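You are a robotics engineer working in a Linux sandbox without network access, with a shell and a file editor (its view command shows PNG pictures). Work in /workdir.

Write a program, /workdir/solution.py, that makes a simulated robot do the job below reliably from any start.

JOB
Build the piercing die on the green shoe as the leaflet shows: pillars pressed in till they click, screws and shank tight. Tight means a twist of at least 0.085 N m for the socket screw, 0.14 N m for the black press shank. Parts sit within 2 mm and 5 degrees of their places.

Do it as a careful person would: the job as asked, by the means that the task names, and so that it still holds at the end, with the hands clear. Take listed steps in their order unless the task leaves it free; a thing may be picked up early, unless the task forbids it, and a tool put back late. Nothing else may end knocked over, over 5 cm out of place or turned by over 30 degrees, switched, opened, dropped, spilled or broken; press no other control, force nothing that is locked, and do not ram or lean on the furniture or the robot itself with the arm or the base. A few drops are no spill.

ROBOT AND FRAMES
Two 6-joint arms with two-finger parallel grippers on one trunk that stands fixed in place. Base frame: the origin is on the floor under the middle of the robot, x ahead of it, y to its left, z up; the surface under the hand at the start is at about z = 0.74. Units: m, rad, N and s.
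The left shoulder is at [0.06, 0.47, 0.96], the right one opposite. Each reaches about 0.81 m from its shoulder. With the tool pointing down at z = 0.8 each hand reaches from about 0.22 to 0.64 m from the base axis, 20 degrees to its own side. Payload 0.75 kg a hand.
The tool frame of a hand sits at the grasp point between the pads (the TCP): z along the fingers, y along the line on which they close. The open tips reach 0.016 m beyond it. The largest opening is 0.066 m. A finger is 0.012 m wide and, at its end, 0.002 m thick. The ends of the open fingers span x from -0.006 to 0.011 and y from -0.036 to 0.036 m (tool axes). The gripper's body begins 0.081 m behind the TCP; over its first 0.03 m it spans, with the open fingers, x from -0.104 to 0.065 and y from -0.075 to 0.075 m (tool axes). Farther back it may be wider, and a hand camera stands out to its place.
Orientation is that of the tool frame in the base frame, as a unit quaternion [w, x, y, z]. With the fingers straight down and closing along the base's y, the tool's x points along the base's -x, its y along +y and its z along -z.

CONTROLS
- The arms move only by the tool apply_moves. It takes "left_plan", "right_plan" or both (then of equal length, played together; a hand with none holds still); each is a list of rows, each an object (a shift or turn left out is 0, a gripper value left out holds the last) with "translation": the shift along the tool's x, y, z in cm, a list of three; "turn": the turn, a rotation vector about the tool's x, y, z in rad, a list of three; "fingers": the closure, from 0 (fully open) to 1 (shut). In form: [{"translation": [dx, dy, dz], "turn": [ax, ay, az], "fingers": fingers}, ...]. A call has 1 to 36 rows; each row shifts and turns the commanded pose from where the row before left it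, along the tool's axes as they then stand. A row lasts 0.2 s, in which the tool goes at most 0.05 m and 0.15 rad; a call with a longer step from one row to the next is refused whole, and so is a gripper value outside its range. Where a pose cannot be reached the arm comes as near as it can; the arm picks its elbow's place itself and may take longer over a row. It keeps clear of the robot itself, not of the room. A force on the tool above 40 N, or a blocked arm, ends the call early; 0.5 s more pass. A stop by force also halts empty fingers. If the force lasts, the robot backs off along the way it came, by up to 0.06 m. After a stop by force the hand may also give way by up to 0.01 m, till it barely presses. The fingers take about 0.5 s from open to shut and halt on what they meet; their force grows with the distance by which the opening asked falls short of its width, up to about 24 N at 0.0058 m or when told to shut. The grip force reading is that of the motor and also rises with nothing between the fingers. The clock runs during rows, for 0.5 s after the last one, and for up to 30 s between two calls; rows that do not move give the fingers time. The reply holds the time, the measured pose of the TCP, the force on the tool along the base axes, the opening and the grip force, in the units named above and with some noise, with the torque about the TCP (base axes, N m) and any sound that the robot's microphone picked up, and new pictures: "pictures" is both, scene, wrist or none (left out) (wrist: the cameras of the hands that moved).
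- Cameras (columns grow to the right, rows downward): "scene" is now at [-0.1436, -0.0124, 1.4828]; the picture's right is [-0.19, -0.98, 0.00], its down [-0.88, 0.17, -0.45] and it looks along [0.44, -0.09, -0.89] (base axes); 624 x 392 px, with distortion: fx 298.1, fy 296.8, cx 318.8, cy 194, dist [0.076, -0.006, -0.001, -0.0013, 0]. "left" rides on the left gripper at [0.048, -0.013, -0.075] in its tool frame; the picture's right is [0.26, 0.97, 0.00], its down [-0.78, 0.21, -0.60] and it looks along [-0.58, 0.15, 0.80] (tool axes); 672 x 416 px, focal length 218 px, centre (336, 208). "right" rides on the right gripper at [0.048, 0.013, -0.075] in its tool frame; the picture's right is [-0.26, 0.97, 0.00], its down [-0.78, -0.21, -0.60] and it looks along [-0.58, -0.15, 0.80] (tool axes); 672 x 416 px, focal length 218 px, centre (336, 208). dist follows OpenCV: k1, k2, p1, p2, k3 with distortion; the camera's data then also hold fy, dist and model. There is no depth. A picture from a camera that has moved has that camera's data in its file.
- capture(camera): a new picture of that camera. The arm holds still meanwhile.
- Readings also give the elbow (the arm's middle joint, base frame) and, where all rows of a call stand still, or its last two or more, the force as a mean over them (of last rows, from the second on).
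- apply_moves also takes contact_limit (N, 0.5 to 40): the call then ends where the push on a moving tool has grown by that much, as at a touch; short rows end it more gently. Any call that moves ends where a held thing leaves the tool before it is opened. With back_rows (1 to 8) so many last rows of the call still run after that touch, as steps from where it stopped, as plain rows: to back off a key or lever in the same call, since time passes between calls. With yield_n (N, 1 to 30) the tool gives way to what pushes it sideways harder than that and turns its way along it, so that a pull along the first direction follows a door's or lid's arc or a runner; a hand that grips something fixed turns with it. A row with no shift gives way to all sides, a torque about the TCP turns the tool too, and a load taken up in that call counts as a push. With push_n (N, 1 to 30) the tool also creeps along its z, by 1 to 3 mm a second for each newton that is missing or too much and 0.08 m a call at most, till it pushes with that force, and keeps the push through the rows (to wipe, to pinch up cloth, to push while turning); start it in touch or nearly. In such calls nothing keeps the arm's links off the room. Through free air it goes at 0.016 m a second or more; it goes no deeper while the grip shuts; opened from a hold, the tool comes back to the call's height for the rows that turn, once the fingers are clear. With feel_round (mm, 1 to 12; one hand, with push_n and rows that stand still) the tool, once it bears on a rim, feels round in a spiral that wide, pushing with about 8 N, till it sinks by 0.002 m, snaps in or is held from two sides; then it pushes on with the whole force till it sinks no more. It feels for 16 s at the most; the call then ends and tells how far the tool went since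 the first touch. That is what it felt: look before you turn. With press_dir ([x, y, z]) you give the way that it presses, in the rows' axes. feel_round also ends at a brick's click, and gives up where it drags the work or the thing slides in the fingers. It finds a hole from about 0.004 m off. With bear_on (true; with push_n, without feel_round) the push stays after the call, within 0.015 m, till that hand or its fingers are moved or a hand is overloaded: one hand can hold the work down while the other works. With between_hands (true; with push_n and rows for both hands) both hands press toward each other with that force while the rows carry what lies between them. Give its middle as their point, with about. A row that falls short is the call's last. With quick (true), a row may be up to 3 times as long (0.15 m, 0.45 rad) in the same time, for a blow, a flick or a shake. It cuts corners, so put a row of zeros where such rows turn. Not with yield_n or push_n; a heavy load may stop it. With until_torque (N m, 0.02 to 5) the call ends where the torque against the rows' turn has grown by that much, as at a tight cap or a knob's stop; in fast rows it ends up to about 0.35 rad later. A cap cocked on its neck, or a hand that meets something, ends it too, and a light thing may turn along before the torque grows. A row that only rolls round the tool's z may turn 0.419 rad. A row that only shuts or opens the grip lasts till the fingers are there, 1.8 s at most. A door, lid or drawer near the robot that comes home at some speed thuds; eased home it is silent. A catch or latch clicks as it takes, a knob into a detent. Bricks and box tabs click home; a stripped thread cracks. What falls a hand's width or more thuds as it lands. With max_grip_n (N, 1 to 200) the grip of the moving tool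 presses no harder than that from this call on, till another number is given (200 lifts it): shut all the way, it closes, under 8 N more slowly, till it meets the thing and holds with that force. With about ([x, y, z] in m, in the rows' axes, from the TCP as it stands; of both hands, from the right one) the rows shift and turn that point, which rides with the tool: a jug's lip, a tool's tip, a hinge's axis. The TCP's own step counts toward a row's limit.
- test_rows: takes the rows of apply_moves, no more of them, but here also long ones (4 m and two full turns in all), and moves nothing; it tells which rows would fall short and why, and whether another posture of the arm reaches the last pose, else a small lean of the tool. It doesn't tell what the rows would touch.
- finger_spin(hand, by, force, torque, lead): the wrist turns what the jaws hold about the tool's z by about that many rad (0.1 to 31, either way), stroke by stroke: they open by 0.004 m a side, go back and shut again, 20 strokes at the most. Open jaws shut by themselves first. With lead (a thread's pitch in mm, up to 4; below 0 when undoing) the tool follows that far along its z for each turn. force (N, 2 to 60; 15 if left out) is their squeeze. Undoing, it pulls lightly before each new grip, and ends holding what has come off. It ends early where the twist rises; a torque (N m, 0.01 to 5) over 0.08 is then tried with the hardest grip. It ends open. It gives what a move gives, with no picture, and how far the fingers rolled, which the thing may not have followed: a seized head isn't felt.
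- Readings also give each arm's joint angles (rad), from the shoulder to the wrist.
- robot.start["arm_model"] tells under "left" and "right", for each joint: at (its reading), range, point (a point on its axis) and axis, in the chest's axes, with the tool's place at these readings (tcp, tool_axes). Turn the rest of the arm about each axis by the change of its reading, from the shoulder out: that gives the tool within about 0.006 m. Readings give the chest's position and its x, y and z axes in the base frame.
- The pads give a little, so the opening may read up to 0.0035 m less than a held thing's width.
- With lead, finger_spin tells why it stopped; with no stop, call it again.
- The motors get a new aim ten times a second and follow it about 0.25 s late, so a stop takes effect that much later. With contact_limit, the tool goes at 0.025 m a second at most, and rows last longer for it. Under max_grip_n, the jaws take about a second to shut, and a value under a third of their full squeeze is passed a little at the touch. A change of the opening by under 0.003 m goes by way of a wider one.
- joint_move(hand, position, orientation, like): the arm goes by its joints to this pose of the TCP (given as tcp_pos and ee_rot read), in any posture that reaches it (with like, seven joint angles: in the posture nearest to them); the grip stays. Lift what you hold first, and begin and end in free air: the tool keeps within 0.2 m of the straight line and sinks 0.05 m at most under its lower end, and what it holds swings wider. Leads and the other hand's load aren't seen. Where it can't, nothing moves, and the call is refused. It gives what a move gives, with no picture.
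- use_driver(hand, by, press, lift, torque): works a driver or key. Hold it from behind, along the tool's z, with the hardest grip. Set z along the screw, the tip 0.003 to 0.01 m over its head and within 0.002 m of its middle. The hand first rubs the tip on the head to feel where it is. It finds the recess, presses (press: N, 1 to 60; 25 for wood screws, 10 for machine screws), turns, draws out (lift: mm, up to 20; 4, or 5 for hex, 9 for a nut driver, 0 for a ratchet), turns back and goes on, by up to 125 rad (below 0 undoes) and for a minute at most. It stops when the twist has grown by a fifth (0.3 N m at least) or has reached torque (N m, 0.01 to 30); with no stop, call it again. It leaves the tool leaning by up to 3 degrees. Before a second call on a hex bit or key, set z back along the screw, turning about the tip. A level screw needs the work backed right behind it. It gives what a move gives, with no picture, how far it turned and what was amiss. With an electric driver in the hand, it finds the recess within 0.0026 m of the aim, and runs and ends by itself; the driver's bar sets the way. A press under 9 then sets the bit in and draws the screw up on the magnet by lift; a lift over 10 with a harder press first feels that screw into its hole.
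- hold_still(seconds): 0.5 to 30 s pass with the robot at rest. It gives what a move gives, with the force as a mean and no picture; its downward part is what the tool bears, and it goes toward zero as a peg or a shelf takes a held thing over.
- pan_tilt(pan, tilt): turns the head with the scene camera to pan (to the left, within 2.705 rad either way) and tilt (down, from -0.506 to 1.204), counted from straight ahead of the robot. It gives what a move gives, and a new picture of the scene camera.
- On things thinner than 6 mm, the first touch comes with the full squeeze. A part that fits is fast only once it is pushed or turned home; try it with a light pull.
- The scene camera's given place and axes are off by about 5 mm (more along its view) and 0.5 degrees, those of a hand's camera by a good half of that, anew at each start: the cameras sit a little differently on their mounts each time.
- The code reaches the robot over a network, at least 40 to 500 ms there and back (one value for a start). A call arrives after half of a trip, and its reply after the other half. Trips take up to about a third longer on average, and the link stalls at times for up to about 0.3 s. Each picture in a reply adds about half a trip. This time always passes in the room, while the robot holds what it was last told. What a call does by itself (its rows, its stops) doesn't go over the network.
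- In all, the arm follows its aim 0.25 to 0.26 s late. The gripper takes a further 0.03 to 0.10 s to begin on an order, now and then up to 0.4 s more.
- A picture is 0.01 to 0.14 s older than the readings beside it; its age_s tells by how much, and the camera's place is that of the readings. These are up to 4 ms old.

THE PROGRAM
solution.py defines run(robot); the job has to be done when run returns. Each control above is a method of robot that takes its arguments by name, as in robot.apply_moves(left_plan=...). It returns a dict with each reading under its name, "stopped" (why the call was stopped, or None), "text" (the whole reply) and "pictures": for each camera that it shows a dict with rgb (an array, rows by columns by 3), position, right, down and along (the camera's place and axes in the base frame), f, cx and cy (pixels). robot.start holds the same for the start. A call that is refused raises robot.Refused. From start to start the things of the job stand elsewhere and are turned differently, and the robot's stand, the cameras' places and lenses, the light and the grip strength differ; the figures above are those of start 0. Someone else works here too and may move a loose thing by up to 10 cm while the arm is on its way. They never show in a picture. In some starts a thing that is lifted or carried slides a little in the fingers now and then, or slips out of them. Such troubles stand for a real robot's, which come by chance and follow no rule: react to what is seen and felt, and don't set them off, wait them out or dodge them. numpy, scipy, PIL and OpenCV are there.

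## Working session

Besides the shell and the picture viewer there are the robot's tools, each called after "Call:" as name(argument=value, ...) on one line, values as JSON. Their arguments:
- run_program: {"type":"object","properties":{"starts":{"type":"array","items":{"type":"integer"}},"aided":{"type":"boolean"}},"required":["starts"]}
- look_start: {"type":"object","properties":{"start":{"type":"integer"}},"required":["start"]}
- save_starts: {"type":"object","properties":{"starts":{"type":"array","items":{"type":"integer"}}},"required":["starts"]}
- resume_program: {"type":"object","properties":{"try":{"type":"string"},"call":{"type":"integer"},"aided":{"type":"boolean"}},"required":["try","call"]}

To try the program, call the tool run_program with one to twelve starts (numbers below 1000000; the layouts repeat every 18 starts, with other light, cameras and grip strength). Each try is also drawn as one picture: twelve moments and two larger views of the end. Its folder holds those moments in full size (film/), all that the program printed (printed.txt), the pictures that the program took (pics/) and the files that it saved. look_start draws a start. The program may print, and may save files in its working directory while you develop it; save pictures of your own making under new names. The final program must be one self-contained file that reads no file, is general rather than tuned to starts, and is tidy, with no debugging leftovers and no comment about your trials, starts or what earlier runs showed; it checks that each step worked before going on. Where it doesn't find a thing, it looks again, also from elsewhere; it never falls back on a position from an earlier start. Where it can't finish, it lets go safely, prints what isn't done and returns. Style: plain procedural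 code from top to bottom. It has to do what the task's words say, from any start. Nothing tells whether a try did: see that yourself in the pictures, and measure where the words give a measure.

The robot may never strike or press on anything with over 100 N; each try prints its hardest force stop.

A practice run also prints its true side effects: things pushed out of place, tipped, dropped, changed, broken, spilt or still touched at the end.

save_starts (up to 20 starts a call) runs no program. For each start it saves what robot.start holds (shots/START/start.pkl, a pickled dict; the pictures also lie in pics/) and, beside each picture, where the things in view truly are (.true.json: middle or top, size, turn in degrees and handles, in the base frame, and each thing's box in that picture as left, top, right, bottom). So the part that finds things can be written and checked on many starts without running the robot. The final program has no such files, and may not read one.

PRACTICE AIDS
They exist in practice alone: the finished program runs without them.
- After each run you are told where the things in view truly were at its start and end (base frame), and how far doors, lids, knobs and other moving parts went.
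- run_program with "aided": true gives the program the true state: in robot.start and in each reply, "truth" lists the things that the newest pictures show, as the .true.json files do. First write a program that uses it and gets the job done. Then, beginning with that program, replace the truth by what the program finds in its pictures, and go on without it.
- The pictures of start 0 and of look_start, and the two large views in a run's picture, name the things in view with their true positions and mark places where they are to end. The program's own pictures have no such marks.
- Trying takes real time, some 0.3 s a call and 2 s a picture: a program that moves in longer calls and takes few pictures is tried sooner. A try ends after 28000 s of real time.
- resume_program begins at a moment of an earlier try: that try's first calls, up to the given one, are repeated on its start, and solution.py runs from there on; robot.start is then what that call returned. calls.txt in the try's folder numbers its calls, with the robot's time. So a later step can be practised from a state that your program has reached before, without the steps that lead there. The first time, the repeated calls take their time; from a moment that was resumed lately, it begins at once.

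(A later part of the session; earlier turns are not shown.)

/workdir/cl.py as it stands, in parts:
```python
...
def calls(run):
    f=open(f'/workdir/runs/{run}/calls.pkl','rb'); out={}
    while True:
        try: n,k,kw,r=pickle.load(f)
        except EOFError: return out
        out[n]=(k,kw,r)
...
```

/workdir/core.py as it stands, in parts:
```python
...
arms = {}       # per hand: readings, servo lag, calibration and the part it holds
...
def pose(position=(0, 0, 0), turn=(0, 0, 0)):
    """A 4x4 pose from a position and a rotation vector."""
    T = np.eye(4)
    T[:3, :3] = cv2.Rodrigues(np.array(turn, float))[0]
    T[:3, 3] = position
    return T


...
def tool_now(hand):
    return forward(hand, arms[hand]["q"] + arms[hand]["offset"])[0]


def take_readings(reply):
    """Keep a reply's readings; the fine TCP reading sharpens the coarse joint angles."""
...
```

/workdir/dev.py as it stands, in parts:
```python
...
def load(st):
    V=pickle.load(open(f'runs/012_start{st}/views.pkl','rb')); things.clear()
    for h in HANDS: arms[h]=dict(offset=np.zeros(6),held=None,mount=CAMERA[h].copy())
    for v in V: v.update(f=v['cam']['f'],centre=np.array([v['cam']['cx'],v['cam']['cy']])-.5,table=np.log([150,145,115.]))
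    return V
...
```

```bash
cd /workdir; cat harness.py; cat seg.sh; cat cl.py; cat sm.py; cat vw.py
```

```text
"""development harness: logs, states for resuming, comparison with the truth"""
import sys,pickle,time,os,json,traceback,functools
import core as C
from core import *
np.set_printoptions(precision=1,suppress=True,linewidth=220)
S=dict(n=0,t=0,depth=0,truth=None,last=None)
TRUE={'shoe':'shoe','die plate':'die plate','stripper':'stripper','punch plate':'punch plate','blue plate':'pressure plate','screw':'screw','pillar':'pillar','spring':'spring','punch':'piercing punch','shank':'shank'}
def P(*a): print('%4d %4.0f'%(S['n'],S['t']),' '*S['depth'],*a)
class Wrap:
    def __init__(s,r): s.r=r; s.start=r.start; s.Refused=r.Refused; s.log=open('calls.pkl','wb')
    def __getattr__(s,k):
        f=getattr(s.r,k)
        def g(**kw):
            try: r=f(**kw)
            except s.Refused as e: P('REFUSED',k,e); raise
            S['n']+=1; S['t']=r['time_s']; S['last']=r
            if r.get('pictures') and 'truth' in r: S['truth']=r['truth']
            pickle.dump((S['n'],k,kw,{a:b for a,b in r.items() if a not in('pictures','text')}),s.log); s.log.flush()
            extra=[l for l in r['text'].split('\n') if 'out of reach' not in l and not l.startswith(('left','right','time_s','chest','head pan','stops so far','stopped in','truth')) and l.strip() and 'picture' not in l[:12]]
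            extra+=[l for l in r['text'].split('\n') if 'out of reach' in l]
            if r['time_s']-S.get('t_step',r['time_s'])>S.get('cap',420): raise SystemExit('step too long')
            if extra or r.get('stopped'): P('#',k,str(r.get('stopped'))[:110],str(extra)[:160])
            return r
        return g
def six(d): return np.r_[d[:3]*1e3,d[3:]/DEG]
def short(a):
    if isinstance(a,np.ndarray) and a.shape==(4,4): return str(np.round(a[:3,3]*1e3,1))
    if isinstance(a,dict) and 'grasp' in a:
        if a['cost']==np.inf: return 'NONE'
        return '%s %s c%.1f lean %.0f%s'%(a['name'],a['hand'],a['cost'],np.arctan2(a['grasp'][0,2],-a['grasp'][2,2])/DEG,'' if a.get('seated') else ' spare')
    if isinstance(a,(dict,list)): return ''
    if isinstance(a,(float,np.floating)): return '%.1f'%(a*1e3)
    return str(a)[:40]
def true_of(name):
    k=TRUE.get(kind_of(name)); c=centre_of(things[name])
    L=[x for x in (S['truth'] or []) if k and k in x['name']]
    if not L: return ''
    x=min(L,key=lambda x:np.linalg.norm(np.array(x['centre'])-c))
    return 'true-belief %s z%s tilt %s yaw %s'%((np.array(x['centre'])-c)*1e3,x.get('foot_top_z'),x.get('tilt_deg',x.get('tilt')),x.get('turn_deg',x.get('yaw')))
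def trace(name,post=None,pre=True):
    f=getattr(C,name)
    @functools.wraps(f)
    def g(*a,**k):
        if pre: P(name,*[short(x) for x in a]); S['depth']+=1
        try: r=f(*a,**k)
        finally: S['depth']-=bool(pre)
        if post:
            o=post(r,*a,**k)
            if o: P(' =',name,o)
        return r
    setattr(C,name,g)
def name_of(thing): return next((n for n,t in things.items() if t is thing),'die')
def foot(hand):
    n=arms[hand]['held']; T=things[n]['T'] if n else tool_now(hand)@pose((0,0,.016))
    L=inv(things['shoe']['T'])@T; r=S['last']
    return '%s tilt %.1f F%s tz%.2f o%.1f'%(L[:3,3]*1e3,np.arccos(abs(T[2,2]))/DEG,np.round(r[hand+'_ft_force']),r[hand+'_wrist_torque'][2],r[hand+'_opening']*1e3)
def save(tag,**more):
    pickle.dump((arms,things,table_top,S['n'],more),open(f'state_{S["n"]}.pkl','wb')); P('== STATE',tag); S['t_step']=S['t'] or 1e9
def install():
    of=C.refit
    def refit(view,thing,spread):
        T0=thing['T']; r=fit(view,thing,spread); n=name_of(thing)
        ok=of(view,thing,spread) if False else r['score']>0.48
        if ok: thing['T']=r['T']
        d=twist(inv(T0)@r['T']); d[:3]=(r['T']-T0)[:3,3]
        P('fit',n,'s%.2f n%d'%(r['score'],r['count']),six(d),true_of(n if n!='die' else 'shoe'))
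        return ok
    C.refit=refit
    oh=C.refit_held
    def refit_held(view):
        n=arms[view['hand']]['held']; T0=things[n]['T']; sc=[]; f=C.fit
        def ff(*a): r=f(*a); sc.append('%.2f'%r['score']); return r
        C.fit=ff; oh(view); C.fit=f; d=twist(inv(T0)@things[n]['T']); d[:3]=(things[n]['T']-T0)[:3,3]
        P('held',n,*sc,six(d),true_of(n))
    C.refit_held=refit_held
    ov=C.view_in
    def view_in(reply,hand):
        v=ov(reply,hand); pickle.dump((dict(v,rgb=cv2.imencode('.png',v['rgb'])[1]),arms,things),open(f'views/{S["n"]}.pkl','wb')); return v
    C.view_in=view_in; os.makedirs('views',exist_ok=True)
    for n in 'pick_up set_down draw_out look_for survey slide_die push_back draw_near bring let_go'.split(): trace(n)
    trace('feed',lambda r,*a:'%.1f'%(r*1e3)); trace('press_home',lambda r,*a:str(r)); trace('screw_down',lambda r,*a:str(r)); trace('tighten',lambda r,*a:str(r))
    trace('settle',lambda r,*a:'%.1f'%(r*1e3) if r>.0015 else '',False)
    trace('off_seat',lambda r,*a:'%.1f'%(r*1e3) if r<1 else '',False)
    for n in ('stir','dip','trim','centre_on'): trace(n,lambda r,hand,*a,**k:' '.join(short(x) for x in a if isinstance(x,float))+' '+foot(hand),False)
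    oroll=C.roll
    def roll(hand,angle,**k):
        if S.get('spy') and k.get('fingers'): k['pictures']='wrist'
        r=oroll(hand,angle,**k)
        P('roll %.2f '%rolled(hand)+foot(hand),[(x['foot_top_z'][0],x['yaw']) for x in r.get('truth',[]) if 'shank' in x['name']] if 'pictures' in k else ''); return r
    C.roll=roll
    trace('move',lambda r,hand,*a,**k:foot(hand) if k.get('touching') and arms[hand]['held'] else '',False)
    trace('holds',lambda r,hand,n:'' if r else 'NO %.1f'%(arms[hand]['opening']*1e3),False)
    od=C.do_step
    def do_step(*step):
        k=[i for i,s in enumerate(STEPS) if s[:2]==step[:2]][0]; save(f'step {k} {step[0]}',step=k,home=S['home']); S['spy']=k==14; od(*step)
    C.do_step=do_step
    on=C.draw_near
    def draw_near():
        S['home']=things['shoe']['T']; save('mapped',step=-1,home=S['home'])
        for n in things: P(n,np.round(centre_of(things[n])*1e3),'' if things[n]['T'][2,2]>.9 else 'NOT UPRIGHT') if kind_of(n) in('screw','spring','shank','shoe','rack','block','leaflet') else 0
        on()
    C.draw_near=draw_near
    ol=C.let_go
    def let_go(): save('end',step=len(STEPS),home=S.get('home')); ol()
    C.let_go=let_go
def go(robot,resume=None,until=None,ending=True):
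    sys.stdout=open('out.txt','w',buffering=1); install(); w=Wrap(robot)
    try:
        if resume:
            a,t,tt,n,more=pickle.load(open('/workdir/runs/%s/state_%d.pkl'%resume,'rb')); S['n']=n; S['home']=more['home']
            for k in t: t[k].update(KINDS[kind_of(k)])
            for k in t:
                for kind,seat,_ in STEPS:
                    if 'seat' in t[k] and kind==kind_of(k) and np.allclose(t[k]['seat'][:2,3],np.array(seat[:2])*MM): t[k]['seat']=seat_at(*seat)
            link['robot']=w; arms.update(a); things.update(t); table_top.update(tt)
            try:
                if more['step']<0: C.draw_near()
                for step in STEPS[max(more['step'],0):until]: C.do_step(*step)
            except Trouble as e: P('TROUBLE',e)
            if until is not None and until<len(STEPS): save('until',step=until,home=S['home'])
            elif ending: C.let_go(); C.push_back(S['home']); C.park()
        else: C.run(w)
    except BaseException: traceback.print_exc(file=sys.stdout)
    P('END cpu %.0f'%time.process_time())
seg () 
{ 
    awk -v a=$2 -v b=$3 '($1+0>=a && $1+0<=b)||($1+0==0&&f){print} {f=($1+0>=a&&$1+0<=b)}' runs/$1/out.txt | sed 's/  */ /g; s/true-belief/tb/; s/\[ /[/g' | cut -c1-${4:-135}
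}
import pickle,sys,numpy as np
def calls(run):
    f=open(f'/workdir/runs/{run}/calls.pkl','rb'); out={}
    while True:
        try: n,k,kw,r=pickle.load(f)
        except EOFError: return out
        out[n]=(k,kw,r)
if __name__=='__main__':
    np.set_printoptions(precision=3,suppress=True,linewidth=200)
    c=calls(sys.argv[1]); h=sys.argv[2]
    for n in range(int(sys.argv[3]),int(sys.argv[4])+1):
        k,kw,r=c[n]; print(n,k[:5],{a:(len(b) if isinstance(b,list) else b) for a,b in kw.items()},round(r['time_s'],1),r['stopped'],r[h+'_tcp_pos'],np.delete(r[h+'_joint angles'],2),np.round(r[h+'_ft_force']))
import sys,glob,re
for d in sorted(glob.glob(f'runs/{sys.argv[1]}_start*')):
    L=open(d+'/out.txt').read().split('\n'); out=[]; last=''
    for l in L:
        m=re.match(r'\s*(\d+)\s+(\d+)\s+(.*)',l)
        if m and '== STATE' in l: last=m.group(3)[9:]; out.append('%s@%s'%(last.replace('step ','').split()[0],m.group(2))) if '-t' in sys.argv else 0
        elif m and (m.group(3).startswith(('#','REFUSED','TROUBLE')) and 'snap' not in l): out.append('[%s %s %s]'%(m.group(1),last,m.group(3)[:130]))
        elif not m and l.strip() and not l.startswith(' '): out.append('[%s: %s]'%(last,l[:70]))
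        elif m and 'END' in l: out.append(l.strip())
    print(d[5:],' '.join(out))
"""vw.py run:call[:name] ... crops round a thing (default: held part's foot) with and without the model's edges"""
from dev import *
import os
def load_view(run,n):
    v,a,t=pickle.load(open(f'runs/{run}/views/{n}.pkl','rb')); v['rgb']=cv2.imdecode(v['rgb'],1); arms.update(a); things.clear(); things.update(t); return v
if __name__=='__main__':
    ims=[]; half=int(os.environ.get('H',55)); sc=int(os.environ.get('S',4))
    for a in sys.argv[1:]:
        run,n,*name=a.split(':'); v=load_view(run,n); name=name[0].replace('_',' ') if name else arms[v['hand']]['held']
        p=project(v,carry(inv(camera_of(v)),centre_of(things[name]))); x,y=np.clip(p,half,[672-half,416-half]).astype(int)
        raw=cv2.resize(v['rgb'][...,::-1],None,fx=sc,fy=sc,interpolation=cv2.INTER_CUBIC)
        for im in (raw,overlay(v,None,sc))[:int(os.environ.get('O',2))]: ims.append(im[(y-half)*sc:(y+half)*sc,(x-half)*sc:(x+half)*sc])
    if os.path.exists('v/a.png'): os.remove('v/a.png')
    cv2.imwrite('v/a.png',grid(ims,min(len(ims),int(os.environ.get('N',4)))))
```

```bash
cd /workdir; python sm.py 033 -t | cut -c1-220 | head -120
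```

```text
033_start54 mapped@122 0@312 1@368 2@412 [222 step 2 screw # apply_moves stopped in row 2 (left hand): the held thing left the tool; the commanded pose is now the measured one []] [239 step 2 screw # apply_moves stopped 
033_start55 mapped@126 0@343 1@406 2@453 3@622 4@788 5@868 6@924 7@986 [step 7 spring: no hand can get at spring 2] [step 7 spring: no hand can get at spring 2] [step 7 spring: no hand can get at spring 2] [step 7 spring
033_start59 mapped@122 0@270 1@326 2@372 [219 step 2 screw # apply_moves stopped in row 2 (left hand): the held thing left the tool; the commanded pose is now the measured one []] 3@619 4@820 5@894 6@945 7@1024 8@1091 9@
033_start62 mapped@114 0@242 [step 0 die plate: no hand can get at die plate] 1@406 2@452 3@599 [283 step 3 screw # apply_moves stopped in row 2 (left hand): the held thing left the tool; the commanded pose is now the me
033_start66 mapped@116 0@246 1@297 2@338 [216 step 2 screw # apply_moves stopped in row 2 (left hand): the held thing left the tool; the commanded pose is now the measured one []] 3@568 4@718 [step 4 pillar: pillar 1 doe
033_start70 mapped@120 0@373 1@432 [156 step 1 stripper # apply_moves stopped in row 15 (left hand): the held thing left the tool; the commanded pose is now the measured one []] [step 1 stripper: stripper slipped out of 
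```

```bash
cd /workdir; . seg.sh; grep -n "STATE" runs/033_start62/out.txt | tail -4; s=$(grep "STATE step 14" runs/033_start62/out.txt | awk '{print $1}'); seg 033_start62 $s $((s+70)) 150
```

```text
397: 507 1177  == STATE step 11 punch
423: 534 1231  == STATE step 12 punch
448: 560 1280  == STATE step 13 blue plate
489: 614 1393  == STATE step 14 shank
 614 1393 fit die s0.73 n198 [2.1 1.6 -0.3 -0. 0. 0.8] tb [1. 1.1 11. ] z[0.74, 0.784] tilt 0 yaw -90.0
 614 1393 fit blue plate s0.93 n220 [-0.7 -0.5 -1.6 0.1 -0. 0.1] tb [-0.5 -0. 1.6] z[0.832, 0.842] tilt 0 yaw -90.0
 614 1393 = off_seat -1.6
 614 1393 == STATE step 14 shank
 614 1393 bring shank [0. 0. 92.5] 8.0
 614 1393 pick_up shank right c0.4 lean 20
 619 1416 fit shank s0.79 n95 [0.4 -0.1 -0.6 0. -0. -0. ] tb [0.1 1.8 1.2] z[0.74, 0.789] tilt 0 yaw 102.0
 619 1416 = settle 2.8
 622 1421 draw_out right [559.9 -129.7 739.1]
 623 1423 = move [204.1 208.5 15.5] tilt 0.0 F[0. 0. -9.] tz0.01 o23.8
 624 1424 held shank 0.83 [1.3 0.2 0.5 0. -0.8 -0. ] tb [-0.7 1.5 0.4] z[0.759, 0.808] tilt 0 yaw 103.0
 624 1424 set_down right [0. 0. 100.5] True
 627 1430 held shank 0.92 [0.1 0. 0. -0.3 -0.2 0. ] tb [-1.8 -0.4 2.3] z[0.864, 0.914] tilt 1 yaw 130.0
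 627 1430 fit die s0.78 n385 [-0. -1.3 -0.8 0.1 0. -0.3] tb [-1.2 -0.6 11. ] z[0.74, 0.784] tilt 0 yaw -90.0
 627 1430 feed right [351.1 71.3 840.5] 1.0
 630 1434 = trim [0.9 0.2 101. ] tilt 0.2 F[-9. -18. -3.] tz-0.03 o23.8
 631 1436 = dip 3.0 [1.7 -0.1 99.4] tilt 0.4 F[-10. -17. -0.] tz-0.02 o23.8
 631 1436 = feed -1.1
 635 1441 fit die s0.76 n468 [-0.2 0.4 -0.8 0.1 -0. 0.1] tb [-1.1 0.7 11. ] z[0.74, 0.784] tilt 0 yaw -90.0
 635 1441 fit shank s0.26 n96 [-0.2 0.2 1.1 -0.2 0.2 -0. ] tb [-3.9 26.3 -10.3] z[0.837, 0.872] tilt 90 yaw -177.0
shank is not seen where it was put
 635 1441 look_for shank 0
 635 1441 survey 0
not seen: shank
 666 1562 look_for shank 1
 666 1562 survey 1
not seen: shank
```

```bash
cd /workdir; . seg.sh; seg 033_start54 257 345 150
```

```text
 257 628 = screw_down True
 257 628 == STATE step 3 screw
 257 628 bring screw 2 [57. -21. 15.] 6.0
 257 628 pick_up screw 2 right c0.0 lean 0
 263 657 fit screw 2 s0.79 n52 [-0.9 1. -0.1 0. -0. 0. ] tb [5.4 1.2 -0.6] z[0.74, 0.774] tilt 0 yaw 145.0
 264 659 = settle 2.2
 266 663 draw_out right [483.6 -152.2 740.7]
 267 665 = move [142.8 145. 15.9] tilt 0.3 F[4. 3. -7.] tz-0.03 o9.0
 268 666 held screw 2 0.95 [0.5 0.1 -0.1 -0.2 -0.6 0. ] tb [4.8 1.9 -0.5] z[0.757, 0.791] tilt 0 yaw 145.0
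 268 666 set_down right [57. -21. 21.] True
 271 672 held screw 2 0.65 0.66 0.72 [-1. 1.2 0.1 0.6 -0.2 -0. ] tb [5.7 -0.4 1. ] z[0.804, 0.838] tilt 0 yaw 166.0
 271 672 fit die s0.72 n384 [0.2 0.7 -0.4 -0. 0. -0. ] tb [4.7 1.7 11. ] z[0.74, 0.784] tilt 0 yaw -94.0
 271 672 feed right [323.7 -54.4 761. ] 21.5
 274 677 = trim [58. -20.7 43.9] tilt 0.1 F[-6. -10. 3.] tz0.00 o9.0
 275 678 = dip 4.4 [58.7 -21.4 42.2] tilt 0.4 F[-7. -11. 4.] tz-0.05 o9.0
 276 682 = stir 1.5 2.5 [57. -20.6 41.9] tilt 0.4 F[-1. -1. 6.] tz0.02 o8.9
 277 683 = dip 4.0 [56.6 -20.5 41.8] tilt 0.5 F[-2. -2. 9.] tz-0.05 o8.9
 278 688 = stir 2.0 2.5 [57.9 -21.3 41.7] tilt 0.8 F[1. 2. 10.] tz-0.05 o8.9
 279 690 = dip 4.0 [58. -21.2 41.7] tilt 0.7 F[-4. -6. 9.] tz-0.01 o8.9
 279 690 = feed 20.7
 279 690 draw_out right [323.7 -54.4 761. ]
 280 691 = move [59.3 -21.6 58.9] tilt 0.8 F[-2. -2. -8.] tz-0.01 o8.9
 283 696 held screw 2 0.63 0.61 0.64 [-0.1 -0.1 -0.1 -0.1 0.2 0. ] tb [5. -0.3 1.8] z[0.806, 0.841] tilt 1 yaw 162.0
 283 696 fit die s0.72 n392 [0. -0.2 -0.3 -0. -0. 0. ] tb [4.4 0.9 11. ] z[0.74, 0.784] tilt 0 yaw -94.0
 283 696 feed right [324.5 -53.5 761. ] 21.5
 284 698 = trim [54.9 -19.2 46.7] tilt 0.2 F[2. 3. 6.] tz0.03 o8.9
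 285 700 = dip 7.2 [56. -19.6 41.5] tilt 0.2 F[-1. -2. 6.] tz-0.03 o8.9
 286 703 = stir 1.5 2.5 [56.8 -20.5 41.6] tilt 0.5 F[-8. -12. 7.] tz-0.02 o8.9
 287 705 = dip 4.0 [56.7 -20.4 41.4] tilt 0.5 F[1. 0. 10.] tz-0.09 o8.9
 288 710 = stir 2.0 2.5 [56. -18.9 41. ] tilt 0.3 F[-3. -5. 8.] tz-0.02 o8.7
 289 711 = dip 4.0 [55.9 -18.8 41. ] tilt 0.2 F[-2. -3. 12.] tz-0.05 o8.7
 289 711 = feed 20.0
 289 711 draw_out right [323.8 -54.6 761. ]
 290 713 = move [54.6 -17.2 58.7] tilt 0.2 F[1. 2. -8.] tz-0.02 o8.7
 293 717 held screw 2 0.67 0.64 0.63 [0.2 0.1 0.1 0. -0.1 -0. ] tb [5.4 -0.7 1.4] z[0.805, 0.839] tilt 0 yaw 160.0
 293 717 fit die s0.70 n408 [-0.2 0.1 -0.3 -0. 0. 0. ] tb [4.4 1.2 11. ] z[0.74, 0.784] tilt 0 yaw -94.0
 293 717 feed right [322.9 -55.6 761. ] 21.5
 295 721 = trim [56.3 -21.2 46.9] tilt 0.7 F[1. 4. 4.] tz0.02 o8.7
 296 722 = dip 7.4 [57.9 -22.4 41.3] tilt 0.6 F[3. 4. 8.] tz-0.04 o8.7
 297 726 = stir 1.5 2.5 [56.4 -21.4 40.8] tilt 0.5 F[-1. 0. 8.] tz-0.01 o8.7
 298 727 = dip 4.0 [56.4 -21.3 40.8] tilt 0.4 F[-3. -4. 8.] tz-0.04 o8.7
 299 732 = stir 2.0 2.5 [58.9 -20.2 40.8] tilt 0.1 F[-5. -8. 6.] tz0.02 o8.6
 300 733 = dip 4.0 [59.2 -20.4 40.8] tilt 0.2 F[-2. -4. 6.] tz-0.01 o8.6
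 300 733 = feed 19.8
 300 733 draw_out right [323.6 -54.5 761. ]
 301 735 = move [60.8 -21.5 58.7] tilt 0.4 F[-0. -1. -9.] tz0.03 o8.6
 304 740 held screw 2 0.67 0.67 0.66 [0.3 0.2 0.1 -0.2 -0.1 -0. ] tb [5. -0.8 2.4] z[0.807, 0.841] tilt 1 yaw 158.0
 304 740 fit die s0.71 n398 [-0.1 -0.3 -0.3 -0. -0. -0.1] tb [4.6 1.1 11. ] z[0.74, 0.784] tilt 0 yaw -94.0
 304 740 feed right [323.5 -54.8 761. ] 21.5
 307 744 = trim [57.7 -20.5 44. ] tilt 0.1 F[-3. -6. 2.] tz0.03 o8.6
 308 746 = dip 4.5 [58.2 -21.2 40.8] tilt 0.4 F[-4. -7. 7.] tz0.00 o8.6
 309 749 = stir 1.5 2.5 [57.3 -21. 40.5] tilt 0.2 F[-0. 1. 10.] tz-0.03 o8.6
 310 751 = dip 4.0 [57.1 -20.8 40.5] tilt 0.2 F[0. 0. 12.] tz-0.02 o8.6
 311 756 = stir 2.0 2.5 [57. -20.5 40.6] tilt 0.4 F[-1. -3. 9.] tz-0.03 o8.6
 312 757 = dip 4.0 [56.8 -20.3 40.6] tilt 0.3 F[-1. -1. 12.] tz-0.06 o8.6
 312 757 = feed 19.6
 312 757 draw_out right [323.5 -54.8 761. ]
 313 759 = move [58.4 -22.1 56.9] tilt 0.8 F[-2. -1. -9.] tz0.06 o8.6
 316 763 held screw 2 0.70 0.63 0.65 [0.6 0.1 0.2 -0.2 -0.2 -0. ] tb [4. -2. 2.1] z[0.807, 0.842] tilt 3 yaw 158.0
 316 763 fit die s0.70 n399 [0.1 0.2 -0.5 -0. 0. 0.1] tb [4.6 1.4 11. ] z[0.74, 0.784] tilt 0 yaw -94.0
 316 763 feed right [325.1 -52.4 761. ] 21.5
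 319 768 = trim [55.9 -19.9 42.2] tilt 0.2 F[-4. -8. 3.] tz0.04 o8.6
 320 769 = dip 3.0 [55.9 -20.7 40.5] tilt 0.3 F[-4. -5. 5.] tz0.03 o8.6
 321 770 = dip 4.0 [55.5 -20.6 40.4] tilt 0.5 F[-9. -16. 6.] tz0.00 o8.6
 322 774 = stir 1.5 2.5 [54.1 -19.9 40.4] tilt 0.2 F[-1. -2. 8.] tz0.02 o8.6
 323 775 = dip 4.0 [54. -19.9 40.3] tilt 0.2 F[-5. -6. 8.] tz0.01 o8.6
 324 780 = stir 2.0 2.5 [55.2 -19.8 40.3] tilt 0.6 F[-3. -5. 6.] tz-0.02 o8.6
 325 782 = dip 4.0 [54.8 -19.5 40.2] tilt 0.5 F[5. 7. 11.] tz-0.07 o8.6
 325 782 = feed 19.2
 325 782 draw_out right [323.7 -54.6 761. ]
 326 783 = move [56.3 -18.7 58. ] tilt 1.0 F[-1. -2. -8.] tz0.06 o8.6
 329 788 held screw 2 0.68 0.63 0.73 [0.2 0.1 0.1 -0.1 -0. -0. ] tb [4.1 -2. 2.3] z[0.806, 0.841] tilt 5 yaw 157.0
 329 788 fit die s0.70 n389 [-0. 0.1 -0.4 -0. 0. -0.1] tb [4.5 1.2 11. ] z[0.74, 0.784] tilt 0 yaw -94.0
 329 788 feed right [322.2 -56.7 761. ] 21.5
 332 792 = trim [57.6 -21.7 47.3] tilt 0.9 F[1. 1. 3.] tz-0.04 o8.6
 333 794 = dip 7.8 [59.5 -22.1 41.5] tilt 0.5 F[-0. -1. 4.] tz0.02 o8.6
 334 797 = stir 1.5 2.5 [60.8 -23. 40.5] tilt 0.4 F[-8. -12. 5.] tz0.00 o8.6
 335 799 = dip 4.0 [60.5 -22.9 40.4] tilt 0.4 F[-1. -1. 8.] tz0.03 o8.6
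 336 804 = stir 2.0 2.5 [59.1 -22.4 40.1] tilt 0.8 F[-4. -8. 7.] tz0.03 o8.6
 337 805 = dip 4.0 [59. -22.4 40.1] tilt 0.8 F[-4. -4. 7.] tz-0.01 o8.6
 337 805 = feed 19.1
 337 805 draw_out right [323.5 -54.5 761. ]
 338 807 = move [60.7 -23.5 57.8] tilt 0.8 F[-2. -2. -8.] tz-0.06 o8.6
screw 2 does not go in
 338 807 set_down right [483.6 -152.2 740.7] False
 341 813 held screw 2 0.63 0.92 [-3.6 -3.1 1.4 0.2 6.8 0. ] tb [4.3 1. 0.7] z[0.761, 0.796] tilt 8 yaw 136.0
 341 813 feed right [483.6 -152.2 740.7] 0.0
 344 819 = trim [142. 147.1 3.8] tilt 0.8 F[16. 13. -6.] tz0.00 o8.6
 345 820 = dip 6.1 [144.4 144.3 -0. ] tilt 0.3 F[-1. -0. 4.] tz-0.01 o8.6
 345 820 = feed -0.8
```

```bash
cd /workdir; cat > tq.py <<'E'
import sys,glob,re
for d in sorted(glob.glob(f'runs/{sys.argv[1]}_start*')):
    cur=None
    for l in open(d+'/out.txt'):
        if re.search(r'\d  +screw_down',l): print(d[5:],l.split()[0],' '.join(l.split()[2:5]))
        if re.search(r'\d +tighten',l): cur=[]
        m=re.search(r'roll (\S+) \[(.*?)\].*tz(\S+) o(\S+)',l)
        if m and cur is not None: cur.append('%02.0f/%s'%(float(m.group(3))*100,m.group(4)[-3:].replace('.','')))
        if '= tighten' in l: print('   ',' '.join(cur),l.split()[-1][0]); cur=None
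E
python tq.py 033 | cut -c1-200
```

```text
033_start54 168 screw_down screw 1
    03/89 01/89 01/89 05/89 02/89 05/89 07/89 18/89 13/90 15/90 12/89 10/85 15/85 23/88 23/88 15/83 -4/01 F
    04/88 04/88 05/84 06/01 F
    12/91 12/89 15/84 16/90 T
033_start55 169 screw_down screw 1
    08/75 02/75 11/75 03/75 06/75 05/74 04/74 03/74 14/74 12/74 18/75 30/75 26/78 T
033_start55 249 screw_down screw 2
    -2/85 03/85 01/85 04/85 05/85 11/85 13/87 07/87 07/88 13/82 12/85 19/87 T
033_start59 151 screw_down screw 2
    07/87 05/87 03/87 08/87 08/87 13/87 17/87 20/87 14/87 16/84 11/75 -3/59 F
    07/87 11/86 10/87 14/88 05/78 00/02 F
    07/87 06/85 11/85 10/85 11/86 03/87 13/82 15/83 21/89 T
033_start59 277 screw_down screw 1
    08/90 06/90 -3/90 07/90 -3/90 -4/90 15/90 15/89 10/88 18/85 15/86 13/88 16/89 T
033_start59 638 screw_down shank [
    22/40 47/40 25/38 44/42 T
033_start62 174 screw_down screw 2
    -4/90 14/90 02/90 07/90 11/90 04/90 14/90 10/86 12/80 17/79 28/79 31/80 T
033_start62 241 screw_down screw 1
    -4/76 10/76 06/76 00/76 -1/76 00/76 04/76 11/76 09/77 -4/00 F
    03/86 -9/84 09/77 17/77 18/78 06/00 F
    23/87 T
033_start66 151 screw_down screw 1
    06/90 06/90 07/90 07/90 07/90 08/90 09/90 10/90 10/90 10/91 13/91 09/88 12/82 15/81 03/77 -3/00 F
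    10/93 10/91 10/84 09/83 12/85 07/90 05/89 07/85 09/86 15/91 T
033_start66 264 screw_down screw 2
    01/76 05/76 09/76 03/76 04/76 07/76 02/76 12/76 23/79 19/83 T
```

```bash
cd /workdir; grep -h "held screw\|held shank" runs/033_start*/out.txt | sed 's/  */ /g; s/true-belief/tb/; s/\[ /[/g' | cut -c1-100 | awk '{$2="";print}' | head -70
```

```text
154  held screw 1 0.73 0.73 0.73 [0.4 -0.4 0.1 -0.1 -0.4 0. ] tb [4.4 1.7 -0.3] z[0.76, 0.794] t
157  held screw 1 0.79 0.81 0.81 [-0.2 0.1 0. -0. 0.2 0. ] tb [4.7 1.7 -0.1] z[0.801, 0.836] til
268  held screw 2 0.95 [0.5 0.1 -0.1 -0.2 -0.6 0. ] tb [4.8 1.9 -0.5] z[0.757, 0.791] tilt 0 yaw
271  held screw 2 0.65 0.66 0.72 [-1. 1.2 0.1 0.6 -0.2 -0. ] tb [5.7 -0.4 1. ] z[0.804, 0.838] t
283  held screw 2 0.63 0.61 0.64 [-0.1 -0.1 -0.1 -0.1 0.2 0. ] tb [5. -0.3 1.8] z[0.806, 0.841]
293  held screw 2 0.67 0.64 0.63 [0.2 0.1 0.1 0. -0.1 -0. ] tb [5.4 -0.7 1.4] z[0.805, 0.839] ti
304  held screw 2 0.67 0.67 0.66 [0.3 0.2 0.1 -0.2 -0.1 -0. ] tb [5. -0.8 2.4] z[0.807, 0.841] t
316  held screw 2 0.70 0.63 0.65 [0.6 0.1 0.2 -0.2 -0.2 -0. ] tb [4. -2. 2.1] z[0.807, 0.842] ti
329  held screw 2 0.68 0.63 0.73 [0.2 0.1 0.1 -0.1 -0. -0. ] tb [4.1 -2. 2.3] z[0.806, 0.841] ti
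341  held screw 2 0.63 0.92 [-3.6 -3.1 1.4 0.2 6.8 0. ] tb [4.3 1. 0.7] z[0.761, 0.796] tilt 8 y
357  held screw 2 0.89 [-0.1 -0.1 -0. 0.4 -0. 0. ] tb [4.8 0.5 -0.7] z[0.757, 0.792] tilt 2 yaw
360  held screw 2 0.60 0.64 0.66 [-1.1 0.9 -0. 0.6 -0.1 -0. ] tb [5.8 -0.4 1.4] z[0.805, 0.839]
370  held screw 2 0.70 0.66 0.61 [1.2 -0.4 0.1 -0.6 -0.2 0. ] tb [4.5 -1.6 1.6] z[0.805, 0.839]
382  held screw 2 0.71 0.66 0.62 [0.3 0.1 0.1 -0.1 -0.2 0. ] tb [3.9 -1.2 1.8] z[0.808, 0.843] t
394  held screw 2 0.75 0.66 0.63 [0.1 0.1 0.1 -0. 0. 0. ] tb [3.7 -1.5 2.3] z[0.808, 0.842] tilt
406  held screw 2 0.66 0.73 0.69 [0.6 -0. 0.1 -0.2 -0. 0. ] tb [3.4 -2.9 2.7] z[0.808, 0.843] ti
419  held screw 2 0.67 0.69 0.73 [0.1 0.1 0. -0. -0. 0. ] tb [2.4 -2.9 2.7] z[0.807, 0.842] tilt
431  held screw 2 0.55 0.92 [-5. -4.3 1.7 -0.7 9.9 -0. ] tb [3.9 1.6 0.4] z[0.763, 0.799] tilt 1
446  held screw 2 0.91 [0.4 -0.1 0.2 0.2 -0. 0. ] tb [5.1 0.7 0.6] z[0.759, 0.794] tilt 2 yaw 1
449  held screw 2 0.65 0.67 0.73 [0.3 2. -4. 0.5 1.6 -0. ] tb [3.7 -2.3 5.4] z[0.808, 0.842] ti
59  held screw 2 0.84 [1. 0.8 0.3 0.1 -0.8 0. ] tb [4.9 0.7 -0.5] z[0.758, 0.792] tilt 2 yaw -17
62  held screw 2 0.86 [0.3 -0.3 0.1 0.3 -0.2 0. ] tb [6. -1.1 -3.1] z[0.757, 0.791] tilt 2 yaw 1
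156  held screw 1 0.77 0.77 0.82 [-0.2 -0.1 -0.1 0. -0.1 0. ] tb [2.7 0.1 0.1] z[0.758, 0.792] t
159  held screw 1 0.72 0.70 0.72 [-0.2 0.2 -0. 0. 0.1 0. ] tb [3.2 -0.4 -0.4] z[0.801, 0.835] ti
236  held screw 2 0.90 [0.1 -0.2 0. 0.1 -0.1 0. ] tb [4.6 0.1 0.8] z[0.758, 0.793] tilt 0 yaw 13
239  held screw 2 0.89 [0. 0. 0. -0.2 -0. -0. ] tb [3.5 -0.9 3.3] z[0.806, 0.84] tilt 1 yaw -173
139  held screw 2 0.87 [0.1 -0.2 0. -0.3 0. -0. ] tb [1.8 7.2 0.4] z[0.759, 0.793] tilt 1 yaw 22
142  held screw 2 0.89 [-0.1 0.1 -0.1 -0.1 -0.2 -0. ] tb [-3.6 5.2 -0.3] z[0.807, 0.841] tilt 1
257  held screw 1 0.78 0.79 0.76 [0.5 -0.3 0. 0.3 -0.3 -0.1] tb [-1. 7.8 -0.1] z[0.758, 0.793] t
260  held screw 1 0.88 [-0. -0.2 0.3 0.3 0. -0. ] tb [-2.6 3.7 -0.5] z[0.801, 0.835] tilt 1 yaw
625  held shank 0.70 0.73 0.73 [0.1 -1.8 -0.2 -0.1 -0.9 -0.1] tb [-0.4 9.5 1.3] z[0.757, 0.807]
628  held shank 0.62 0.74 0.74 [-0.1 0. 0.9 -0.3 -2.5 0. ] tb [-2.7 4.9 -0.1] z[0.861, 0.911] t
159  held screw 2 0.66 0.81 [0.9 -1.8 -0.8 -0.1 -2.2 0. ] tb [0.6 -0.1 1.6] z[0.755, 0.789] tilt
162  held screw 2 0.89 [-0.1 -0.1 -0.3 -0.1 -0.2 0. ] tb [-1.6 1.1 0.6] z[0.802, 0.836] tilt 1 y
228  held screw 1 0.85 [0.3 -0.3 0.3 -0.5 -0.3 0. ] tb [-2. 2.5 0.5] z[0.753, 0.788] tilt 1 yaw
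231  held screw 1 0.92 [0. -0.2 -0. -0.7 0.1 0. ] tb [-1.6 -0.7 3.3] z[0.807, 0.841] tilt 1 yaw
624  held shank 0.83 [1.3 0.2 0.5 0. -0.8 -0. ] tb [-0.7 1.5 0.4] z[0.759, 0.808] tilt 0 yaw 10
627  held shank 0.92 [0.1 0. 0. -0.3 -0.2 0. ] tb [-1.8 -0.4 2.3] z[0.864, 0.914] tilt 1 yaw 13
137  held screw 1 0.96 [-0.4 0.7 -0.1 0.2 -0.4 0. ] tb [-1.9 -0.4 0.3] z[0.759, 0.793] tilt 0 ya
140  held screw 1 0.96 [0.1 0.1 -0.1 0.1 -0.1 -0. ] tb [-2.2 -0.9 0.3] z[0.803, 0.837] tilt 1 ya
251  held screw 2 0.95 [0.2 -0.3 -0.1 -0.3 -0.2 -0. ] tb [-1.7 -1.2 0.9] z[0.757, 0.792] tilt 1
254  held screw 2 0.81 [0.3 -0. -0.1 -0.4 -0.2 -0. ] tb [-2.6 -1.6 -0.5] z[0.802, 0.837] tilt 1
62  held screw 1 0.77 0.82 0.83 [1.1 -0.6 0.1 -0.3 -0.2 0. ] tb [2.2 1.7 -0.4] z[0.76, 0.795] ti
65  held screw 1 0.75 0.78 0.79 [-0.1 -0.2 -0.2 0.1 -0.4 0. ] tb [1.7 2. 0.9] z[0.761, 0.795] ti
83  held screw 2 0.94 [0.6 0.4 0. -0.3 -0.5 0. ] tb [1.4 2.2 -0. ] z[0.758, 0.792] tilt 1 yaw -1
86  held screw 2 0.89 [0.1 -0.2 -0. -0.1 -0.1 0. ] tb [1.8 2.1 0.8] z[0.76, 0.795] tilt 1 yaw -1
```

```bash
cd /workdir; . seg.sh; seg 033_start59 205 252 100 | cut -d' ' -f2,4- ; seg 033_start62 270 300 100 | cut -d' ' -f2,4-
```

```text
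208 fit die s0.75 n348 [1.4 0.4 0.2 -0.1 -0. -0.6] tb [-1. 4.5 11. ] z[0.74, 0.784] tilt 0 yaw 
210 = dip 2.4 [-58.3 21.7 46.1] tilt 0.2 F[3. -3. 3.] tz0.03 o18.0
212 = centre_on [-56.2 21.2 45.2] tilt 0.5 F[-9. 14. 1.] tz-0.02 o18.0
212 tighten left screw 2 240.0
214 roll -2.38 [-55.8 20.7 45. ] tilt 0.6 F[2. -5. 4.] tz0.07 o8.7 
215 roll -2.17 [-55.9 20.7 44.8] tilt 0.6 F[6. -6. 5.] tz0.11 o8.6 
216 roll -1.97 [-55.6 20.3 44.6] tilt 0.7 F[2. -5. 4.] tz0.10 o8.7 
217 roll -1.76 [-55.1 19.6 44.4] tilt 0.7 F[3. -6. 4.] tz0.14 o8.8 
218 roll -1.55 [-54.4 17.8 44.2] tilt 0.8 F[-0. -3. 5.] tz0.05 o7.8 
219 # apply_moves stopped in row 2 (left hand): the held thing left the tool; the commanded pos
219 roll -1.42 [-53.3 13.6 44.4] tilt 1.3 F[-8. 11. -1.] tz0.00 o0.2 
219 = holds NO 0.2
219 = tighten False
219 = holds NO 0.2
225 fit die s0.78 n345 [-0.2 0.4 -0.1 -0.1 -0.1 -0.2] tb [-2.4 4.2 11. ] z[0.74, 0.784] tilt 0 
230 = centre_on [-56.9 21.1 44.3] tilt 0.1 F[-7. 9. 2.] tz0.00 o17.9
230 tighten left screw 2 240.0
232 roll -2.38 [-56.9 21.1 44.2] tilt 0.1 F[-12. 17. 1.] tz0.07 o8.7 
233 roll -2.17 [-56.7 21. 44.3] tilt 0.1 F[-2. 2. 2.] tz0.06 o8.5 
234 roll -1.96 [-57. 21.1 44.2] tilt 0.2 F[-5. 6. 1.] tz0.11 o8.5 
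235 roll -1.76 [-56.7 21. 44.2] tilt 0.2 F[-4. 6. 2.] tz0.10 o8.5 
236 roll -1.55 [-56.8 21. 44.3] tilt 0.3 F[-11. 16. 1.] tz0.11 o8.6 
237 roll -1.34 [-56.4 20.9 44.3] tilt 0.3 F[-3. 5. 3.] tz0.03 o8.7 
238 roll -1.13 [-56.5 20.5 44.3] tilt 0.4 F[-4. 6. 3.] tz0.13 o8.2 
239 roll -0.92 [-56.8 20.1 44.2] tilt 0.5 F[-11. 14. 0.] tz0.15 o8.3 
240 roll -0.71 [-57.1 19.4 44.2] tilt 0.7 F[1. -1. 4.] tz0.21 o8.9 
240 = tighten True
243 = screw_down True
243 == STATE step 3 screw
243 bring screw 1 [57. -21. 15.] 6.0
243 pick_up screw 1 right c3.6 lean 35
249 fit screw 1 s0.86 n67 [-1. -0.1 -0.3 0. -0. 0. ] tb [-0.7 7.9 0.1] z[0.74, 0.774] tilt 0 ya
250 = settle 2.7
272 = centre_on [58. -20.9 46.6] tilt 0.5 F[-6. 11. -2.] tz0.01 o17.7
272 tighten left screw 1 240.0
274 roll -2.39 [58.4 -21.4 46.7] tilt 0.6 F[-6. 9. -0.] tz-0.04 o7.6 
275 roll -2.17 [58.6 -22.1 46.8] tilt 0.7 F[0. -2. 1.] tz0.10 o7.6 
276 roll -1.95 [58.9 -22.7 46.5] tilt 0.9 F[-1. -1. 1.] tz0.06 o7.6 
277 roll -1.73 [58.5 -23.1 46.5] tilt 1.0 F[-1. 2. 2.] tz0.00 o7.6 
278 roll -1.51 [57.8 -23.7 46.1] tilt 1.1 F[-1. 2. 2.] tz-0.01 o7.6 
279 roll -1.30 [57.3 -24. 46.1] tilt 1.3 F[-6. 12. 0.] tz0.00 o7.6 
280 roll -1.09 [56.9 -23.6 46.3] tilt 1.3 F[-6. 12. -0.] tz0.04 o7.6 
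281 roll -0.88 [56.5 -23.5 46.3] tilt 1.4 F[-1. 2. 2.] tz0.11 o7.6 
282 roll -0.66 [56. -24.2 46.2] tilt 1.6 F[-0. 2. 2.] tz0.09 o7.7 
283 # apply_moves stopped in row 2 (left hand): the held thing left the tool; the commanded pos
283 roll -0.50 [56.7 -26.8 46.5] tilt 1.9 F[1. -2. -0.] tz-0.04 o0.0 
283 = holds NO 0.0
283 = tighten False
283 = holds NO 0.0
289 fit die s0.81 n427 [1. -1. -1.1 0. 0. 0.7] tb [0.2 0.6 11. ] z[0.74, 0.784] tilt 0 yaw -89.
291 = dip 1.5 [56.9 -19.4 46.1] tilt 0.2 F[-8. 14. 2.] tz0.01 o17.9
292 = centre_on [57.4 -21. 44.7] tilt 0.4 F[3. -4. 4.] tz-0.04 o17.9
292 tighten left screw 1 240.0
294 roll -2.40 [57.4 -21. 44.7] tilt 0.4 F[4. -8. 8.] tz0.03 o8.6 
295 roll -2.19 [57.6 -21.3 44.8] tilt 0.5 F[3. -7. 8.] tz-0.09 o8.4 
296 roll -1.98 [57.9 -21.8 44.6] tilt 0.7 F[1. -5. 9.] tz0.09 o7.7 
297 roll -1.78 [57.8 -22.2 44.6] tilt 0.8 F[0. -6. 8.] tz0.17 o7.7 
298 roll -1.57 [58. -22.8 44.5] tilt 0.9 F[2. -3. 8.] tz0.18 o7.8 
299 roll -1.36 [60. -27.3 44.5] tilt 1.3 F[-6. 6. 3.] tz0.06 o0.0 
299 = holds NO 0.0
299 = tighten False
299 = holds NO 0.0
300 # apply_moves stopped in row 1 (left hand): the held thing left the tool; the commanded pos
```

```bash
cd /workdir; cat dev.py | head -40; cat > t30.py <<'E'
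import sys,glob,re,pickle
from dev import *
from cl import calls
np.set_printoptions(precision=1,suppress=True,linewidth=200)
for d in sorted(glob.glob(f'runs/{sys.argv[1]}_start*')):
    c=calls(d[5:]); cur=None
    st=sorted(glob.glob(d+'/state_*.pkl'))[0]; a,t,tt,n,more=pickle.load(open(st,'rb')); arms.update(a)
    for l in open(d+'/out.txt'):
        m=re.search(r'(\d+) +\d+ +tighten (\w+) screw',l)
        if m: cur=int(m.group(1)); hand=m.group(2)
        if '= tighten' in l and cur:
            P=[]
            for n in range(cur,int(l.split()[0])+1):
                take_readings(c[n][2]); P.append(tool_now(hand)@pose((0,0,.014)))
            # head centre from the y components
            Y=np.array([p[:2,1] for p in P[1:-2]]); b=np.array([p[:2,1]@(p[:2,3]-P[0][:2,3]) for p in P[1:-2]])
            print(d[5:],hand,l.split()[-1][0],'x:',np.array([p[:2,0]@(p[:2,3]-P[0][:2,3]) for p in P[1:]])*1e3); print('             y:',np.array([p[:2,1]@(p[:2,3]-P[0][:2,3]) for p in P[1:]])*1e3)
            cur=None
E
python t30.py 033
```

```text
import pickle,json,time,sys
import core as C
from core import *
np.set_printoptions(precision=2,suppress=True,linewidth=200)
STARTS=[0,1,2,4,5,6,7,8,10,12,13,16]
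def load(st):
    V=pickle.load(open(f'runs/012_start{st}/views.pkl','rb')); things.clear()
    for h in HANDS: arms[h]=dict(offset=np.zeros(6),held=None,mount=CAMERA[h].copy())
    for v in V: v.update(f=v['cam']['f'],centre=np.array([v['cam']['cx'],v['cam']['cy']])-.5,table=np.log([150,145,115.]))
    return V
def overlay(v,names=None,scale=1):
    im=cv2.resize(v['rgb'][...,::-1],None,fx=scale,fy=scale,interpolation=cv2.INTER_CUBIC); cam=camera_of(v); fr=free_pixels(v)
    for n,t in things.items():
        if names and n not in names: continue
        for p in visible_edges(v,t,inv(cam)@t['T'],fr)[0]: cv2.circle(im,tuple((((p+.5)*scale-.5)*8).astype(int)),4*(scale>1),(0,0,255) if t['colour']!='red' else (255,255,0),-1,shift=3)
    return im
def grid(ims,n):
    ims=ims+[ims[0]*0]*(-len(ims)%n); return np.vstack([np.hstack(ims[i:i+n]) for i in range(0,len(ims),n)])
033_start54 left F x: [-0.   0.1  0.2  0.3  0.5  0.7  0.8  0.8  0.9  1.1  1.5  1.5  1.6  1.8  2.1  2.8  3.8  8.4]
             y: [ 0.3  0.4  0.4  0.5  0.5  0.5  0.4  0.3  0.2  0.1  0.3  0.1 -0.2 -0.4 -0.5 -0.6 -0.4  0.6]
033_start54 left F x: [0.2 0.7 1.6 2.6 7.1]
             y: [0.1 0.4 0.6 0.6 0.1]
033_start54 left T x: [-0.   0.1  0.2  0.5  0.9]
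             y: [ 0.3  0.3  0.3  0.3 -0. ]
033_start55 left T x: [1.4 1.6 1.9 2.1 2.7 3.  2.7 2.9 3.3 3.5 3.4 3.3 3.2 3.6]
             y: [ 0.9  0.9  1.   0.9  1.1  1.   0.9  0.9  1.1  0.8  0.3  0.1 -0.3 -0.7]
033_start55 right T x: [-0.5 -0.3 -0.1  0.   0.3  0.5  0.7  0.8  1.   1.2  1.3  1.3  1.3]
             y: [ 0.7  0.9  0.9  1.   0.9  1.   1.   0.9  0.8  0.4  0.3  0.1 -0.1]
033_start59 left F x: [-0.1  0.1  0.7  1.1  1.1  1.6  2.3  2.8  2.7  3.9  5.   6.2  7.6]
             y: [0.6 1.1 1.4 1.7 1.8 2.  2.  2.  1.8 1.7 1.3 0.9 0.8]
033_start59 left F x: [0.2 0.5 0.5 1.  1.9 3.7 7.9]
             y: [0.1 0.5 0.4 0.5 0.5 0.7 1.4]
033_start59 left T x: [ 0.1 -0.   0.2 -0.   0.2  0.2  0.4  0.7  1.   1.7]
             y: [ 0.   0.   0.1  0.  -0.  -0.  -0.3 -0.2 -0.1 -0. ]
033_start59 right T x: [ 0.2  0.1  0.2  0.3  0.4  0.4  0.4  0.3 -0.1 -0.3 -0.3 -0.4 -0.7 -0.8]
             y: [ 0.3  0.4  0.3  0.2  0.  -0.  -0.1 -0.1 -0.2 -0.2 -0.4 -0.4 -0.6 -0.6]
033_start62 left T x: [-0.1 -0.2 -0.4 -0.5 -0.6 -0.8 -0.7 -0.8 -0.6 -0.6 -0.3 -0.1  0.4]
             y: [-0.6 -0.5 -0.6 -0.5 -0.6 -0.4 -0.4 -0.3 -0.2 -0.1  0.1  0.1 -0.1]
033_start62 left F x: [0.4 0.5 1.1 1.8 2.1 2.4 2.8 2.6 2.8 3.8 5.7]
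             y: [ 0.1  0.4  0.9  0.9  1.   1.4  1.5  1.2  1.   0.7 -1.9]
033_start62 left F x: [-0.1  0.   0.4  0.9  1.2  1.9  6.7]
             y: [-0.2 -0.   0.2  0.3  0.5  0.3 -0.6]
033_start62 left T x: [-0.  -0.3]
             y: [-0.9 -1.1]
033_start66 left F x: [-0.2 -0.4 -0.5 -0.6 -0.7 -0.7 -0.9 -0.9 -0.9 -0.9 -0.5  0.2  1.2  2.4  3.2  4.2  8.1]
             y: [-0.6 -0.6 -0.5 -0.5 -0.4 -0.4 -0.2 -0.1 -0.   0.1  0.2  0.5  0.3  0.2  0.4  0.4  2.1]
033_start66 left T x: [ 0.3  0.1 -0.1 -0.4 -0.7 -0.8 -1.  -1.2 -1.3 -1.5 -1.6]
             y: [-0.8 -0.9 -1.  -1.2 -1.2 -0.8 -0.8 -0.8 -0.7 -0.4 -0.2]
033_start66 right T x: [0.2 0.4 0.4 0.4 0.6 0.5 0.6 0.6 0.6 0.6 0.6]
             y: [ 0.5  0.4  0.4  0.4  0.2  0.2  0.   0.2  0.1  0.  -0.1]
```

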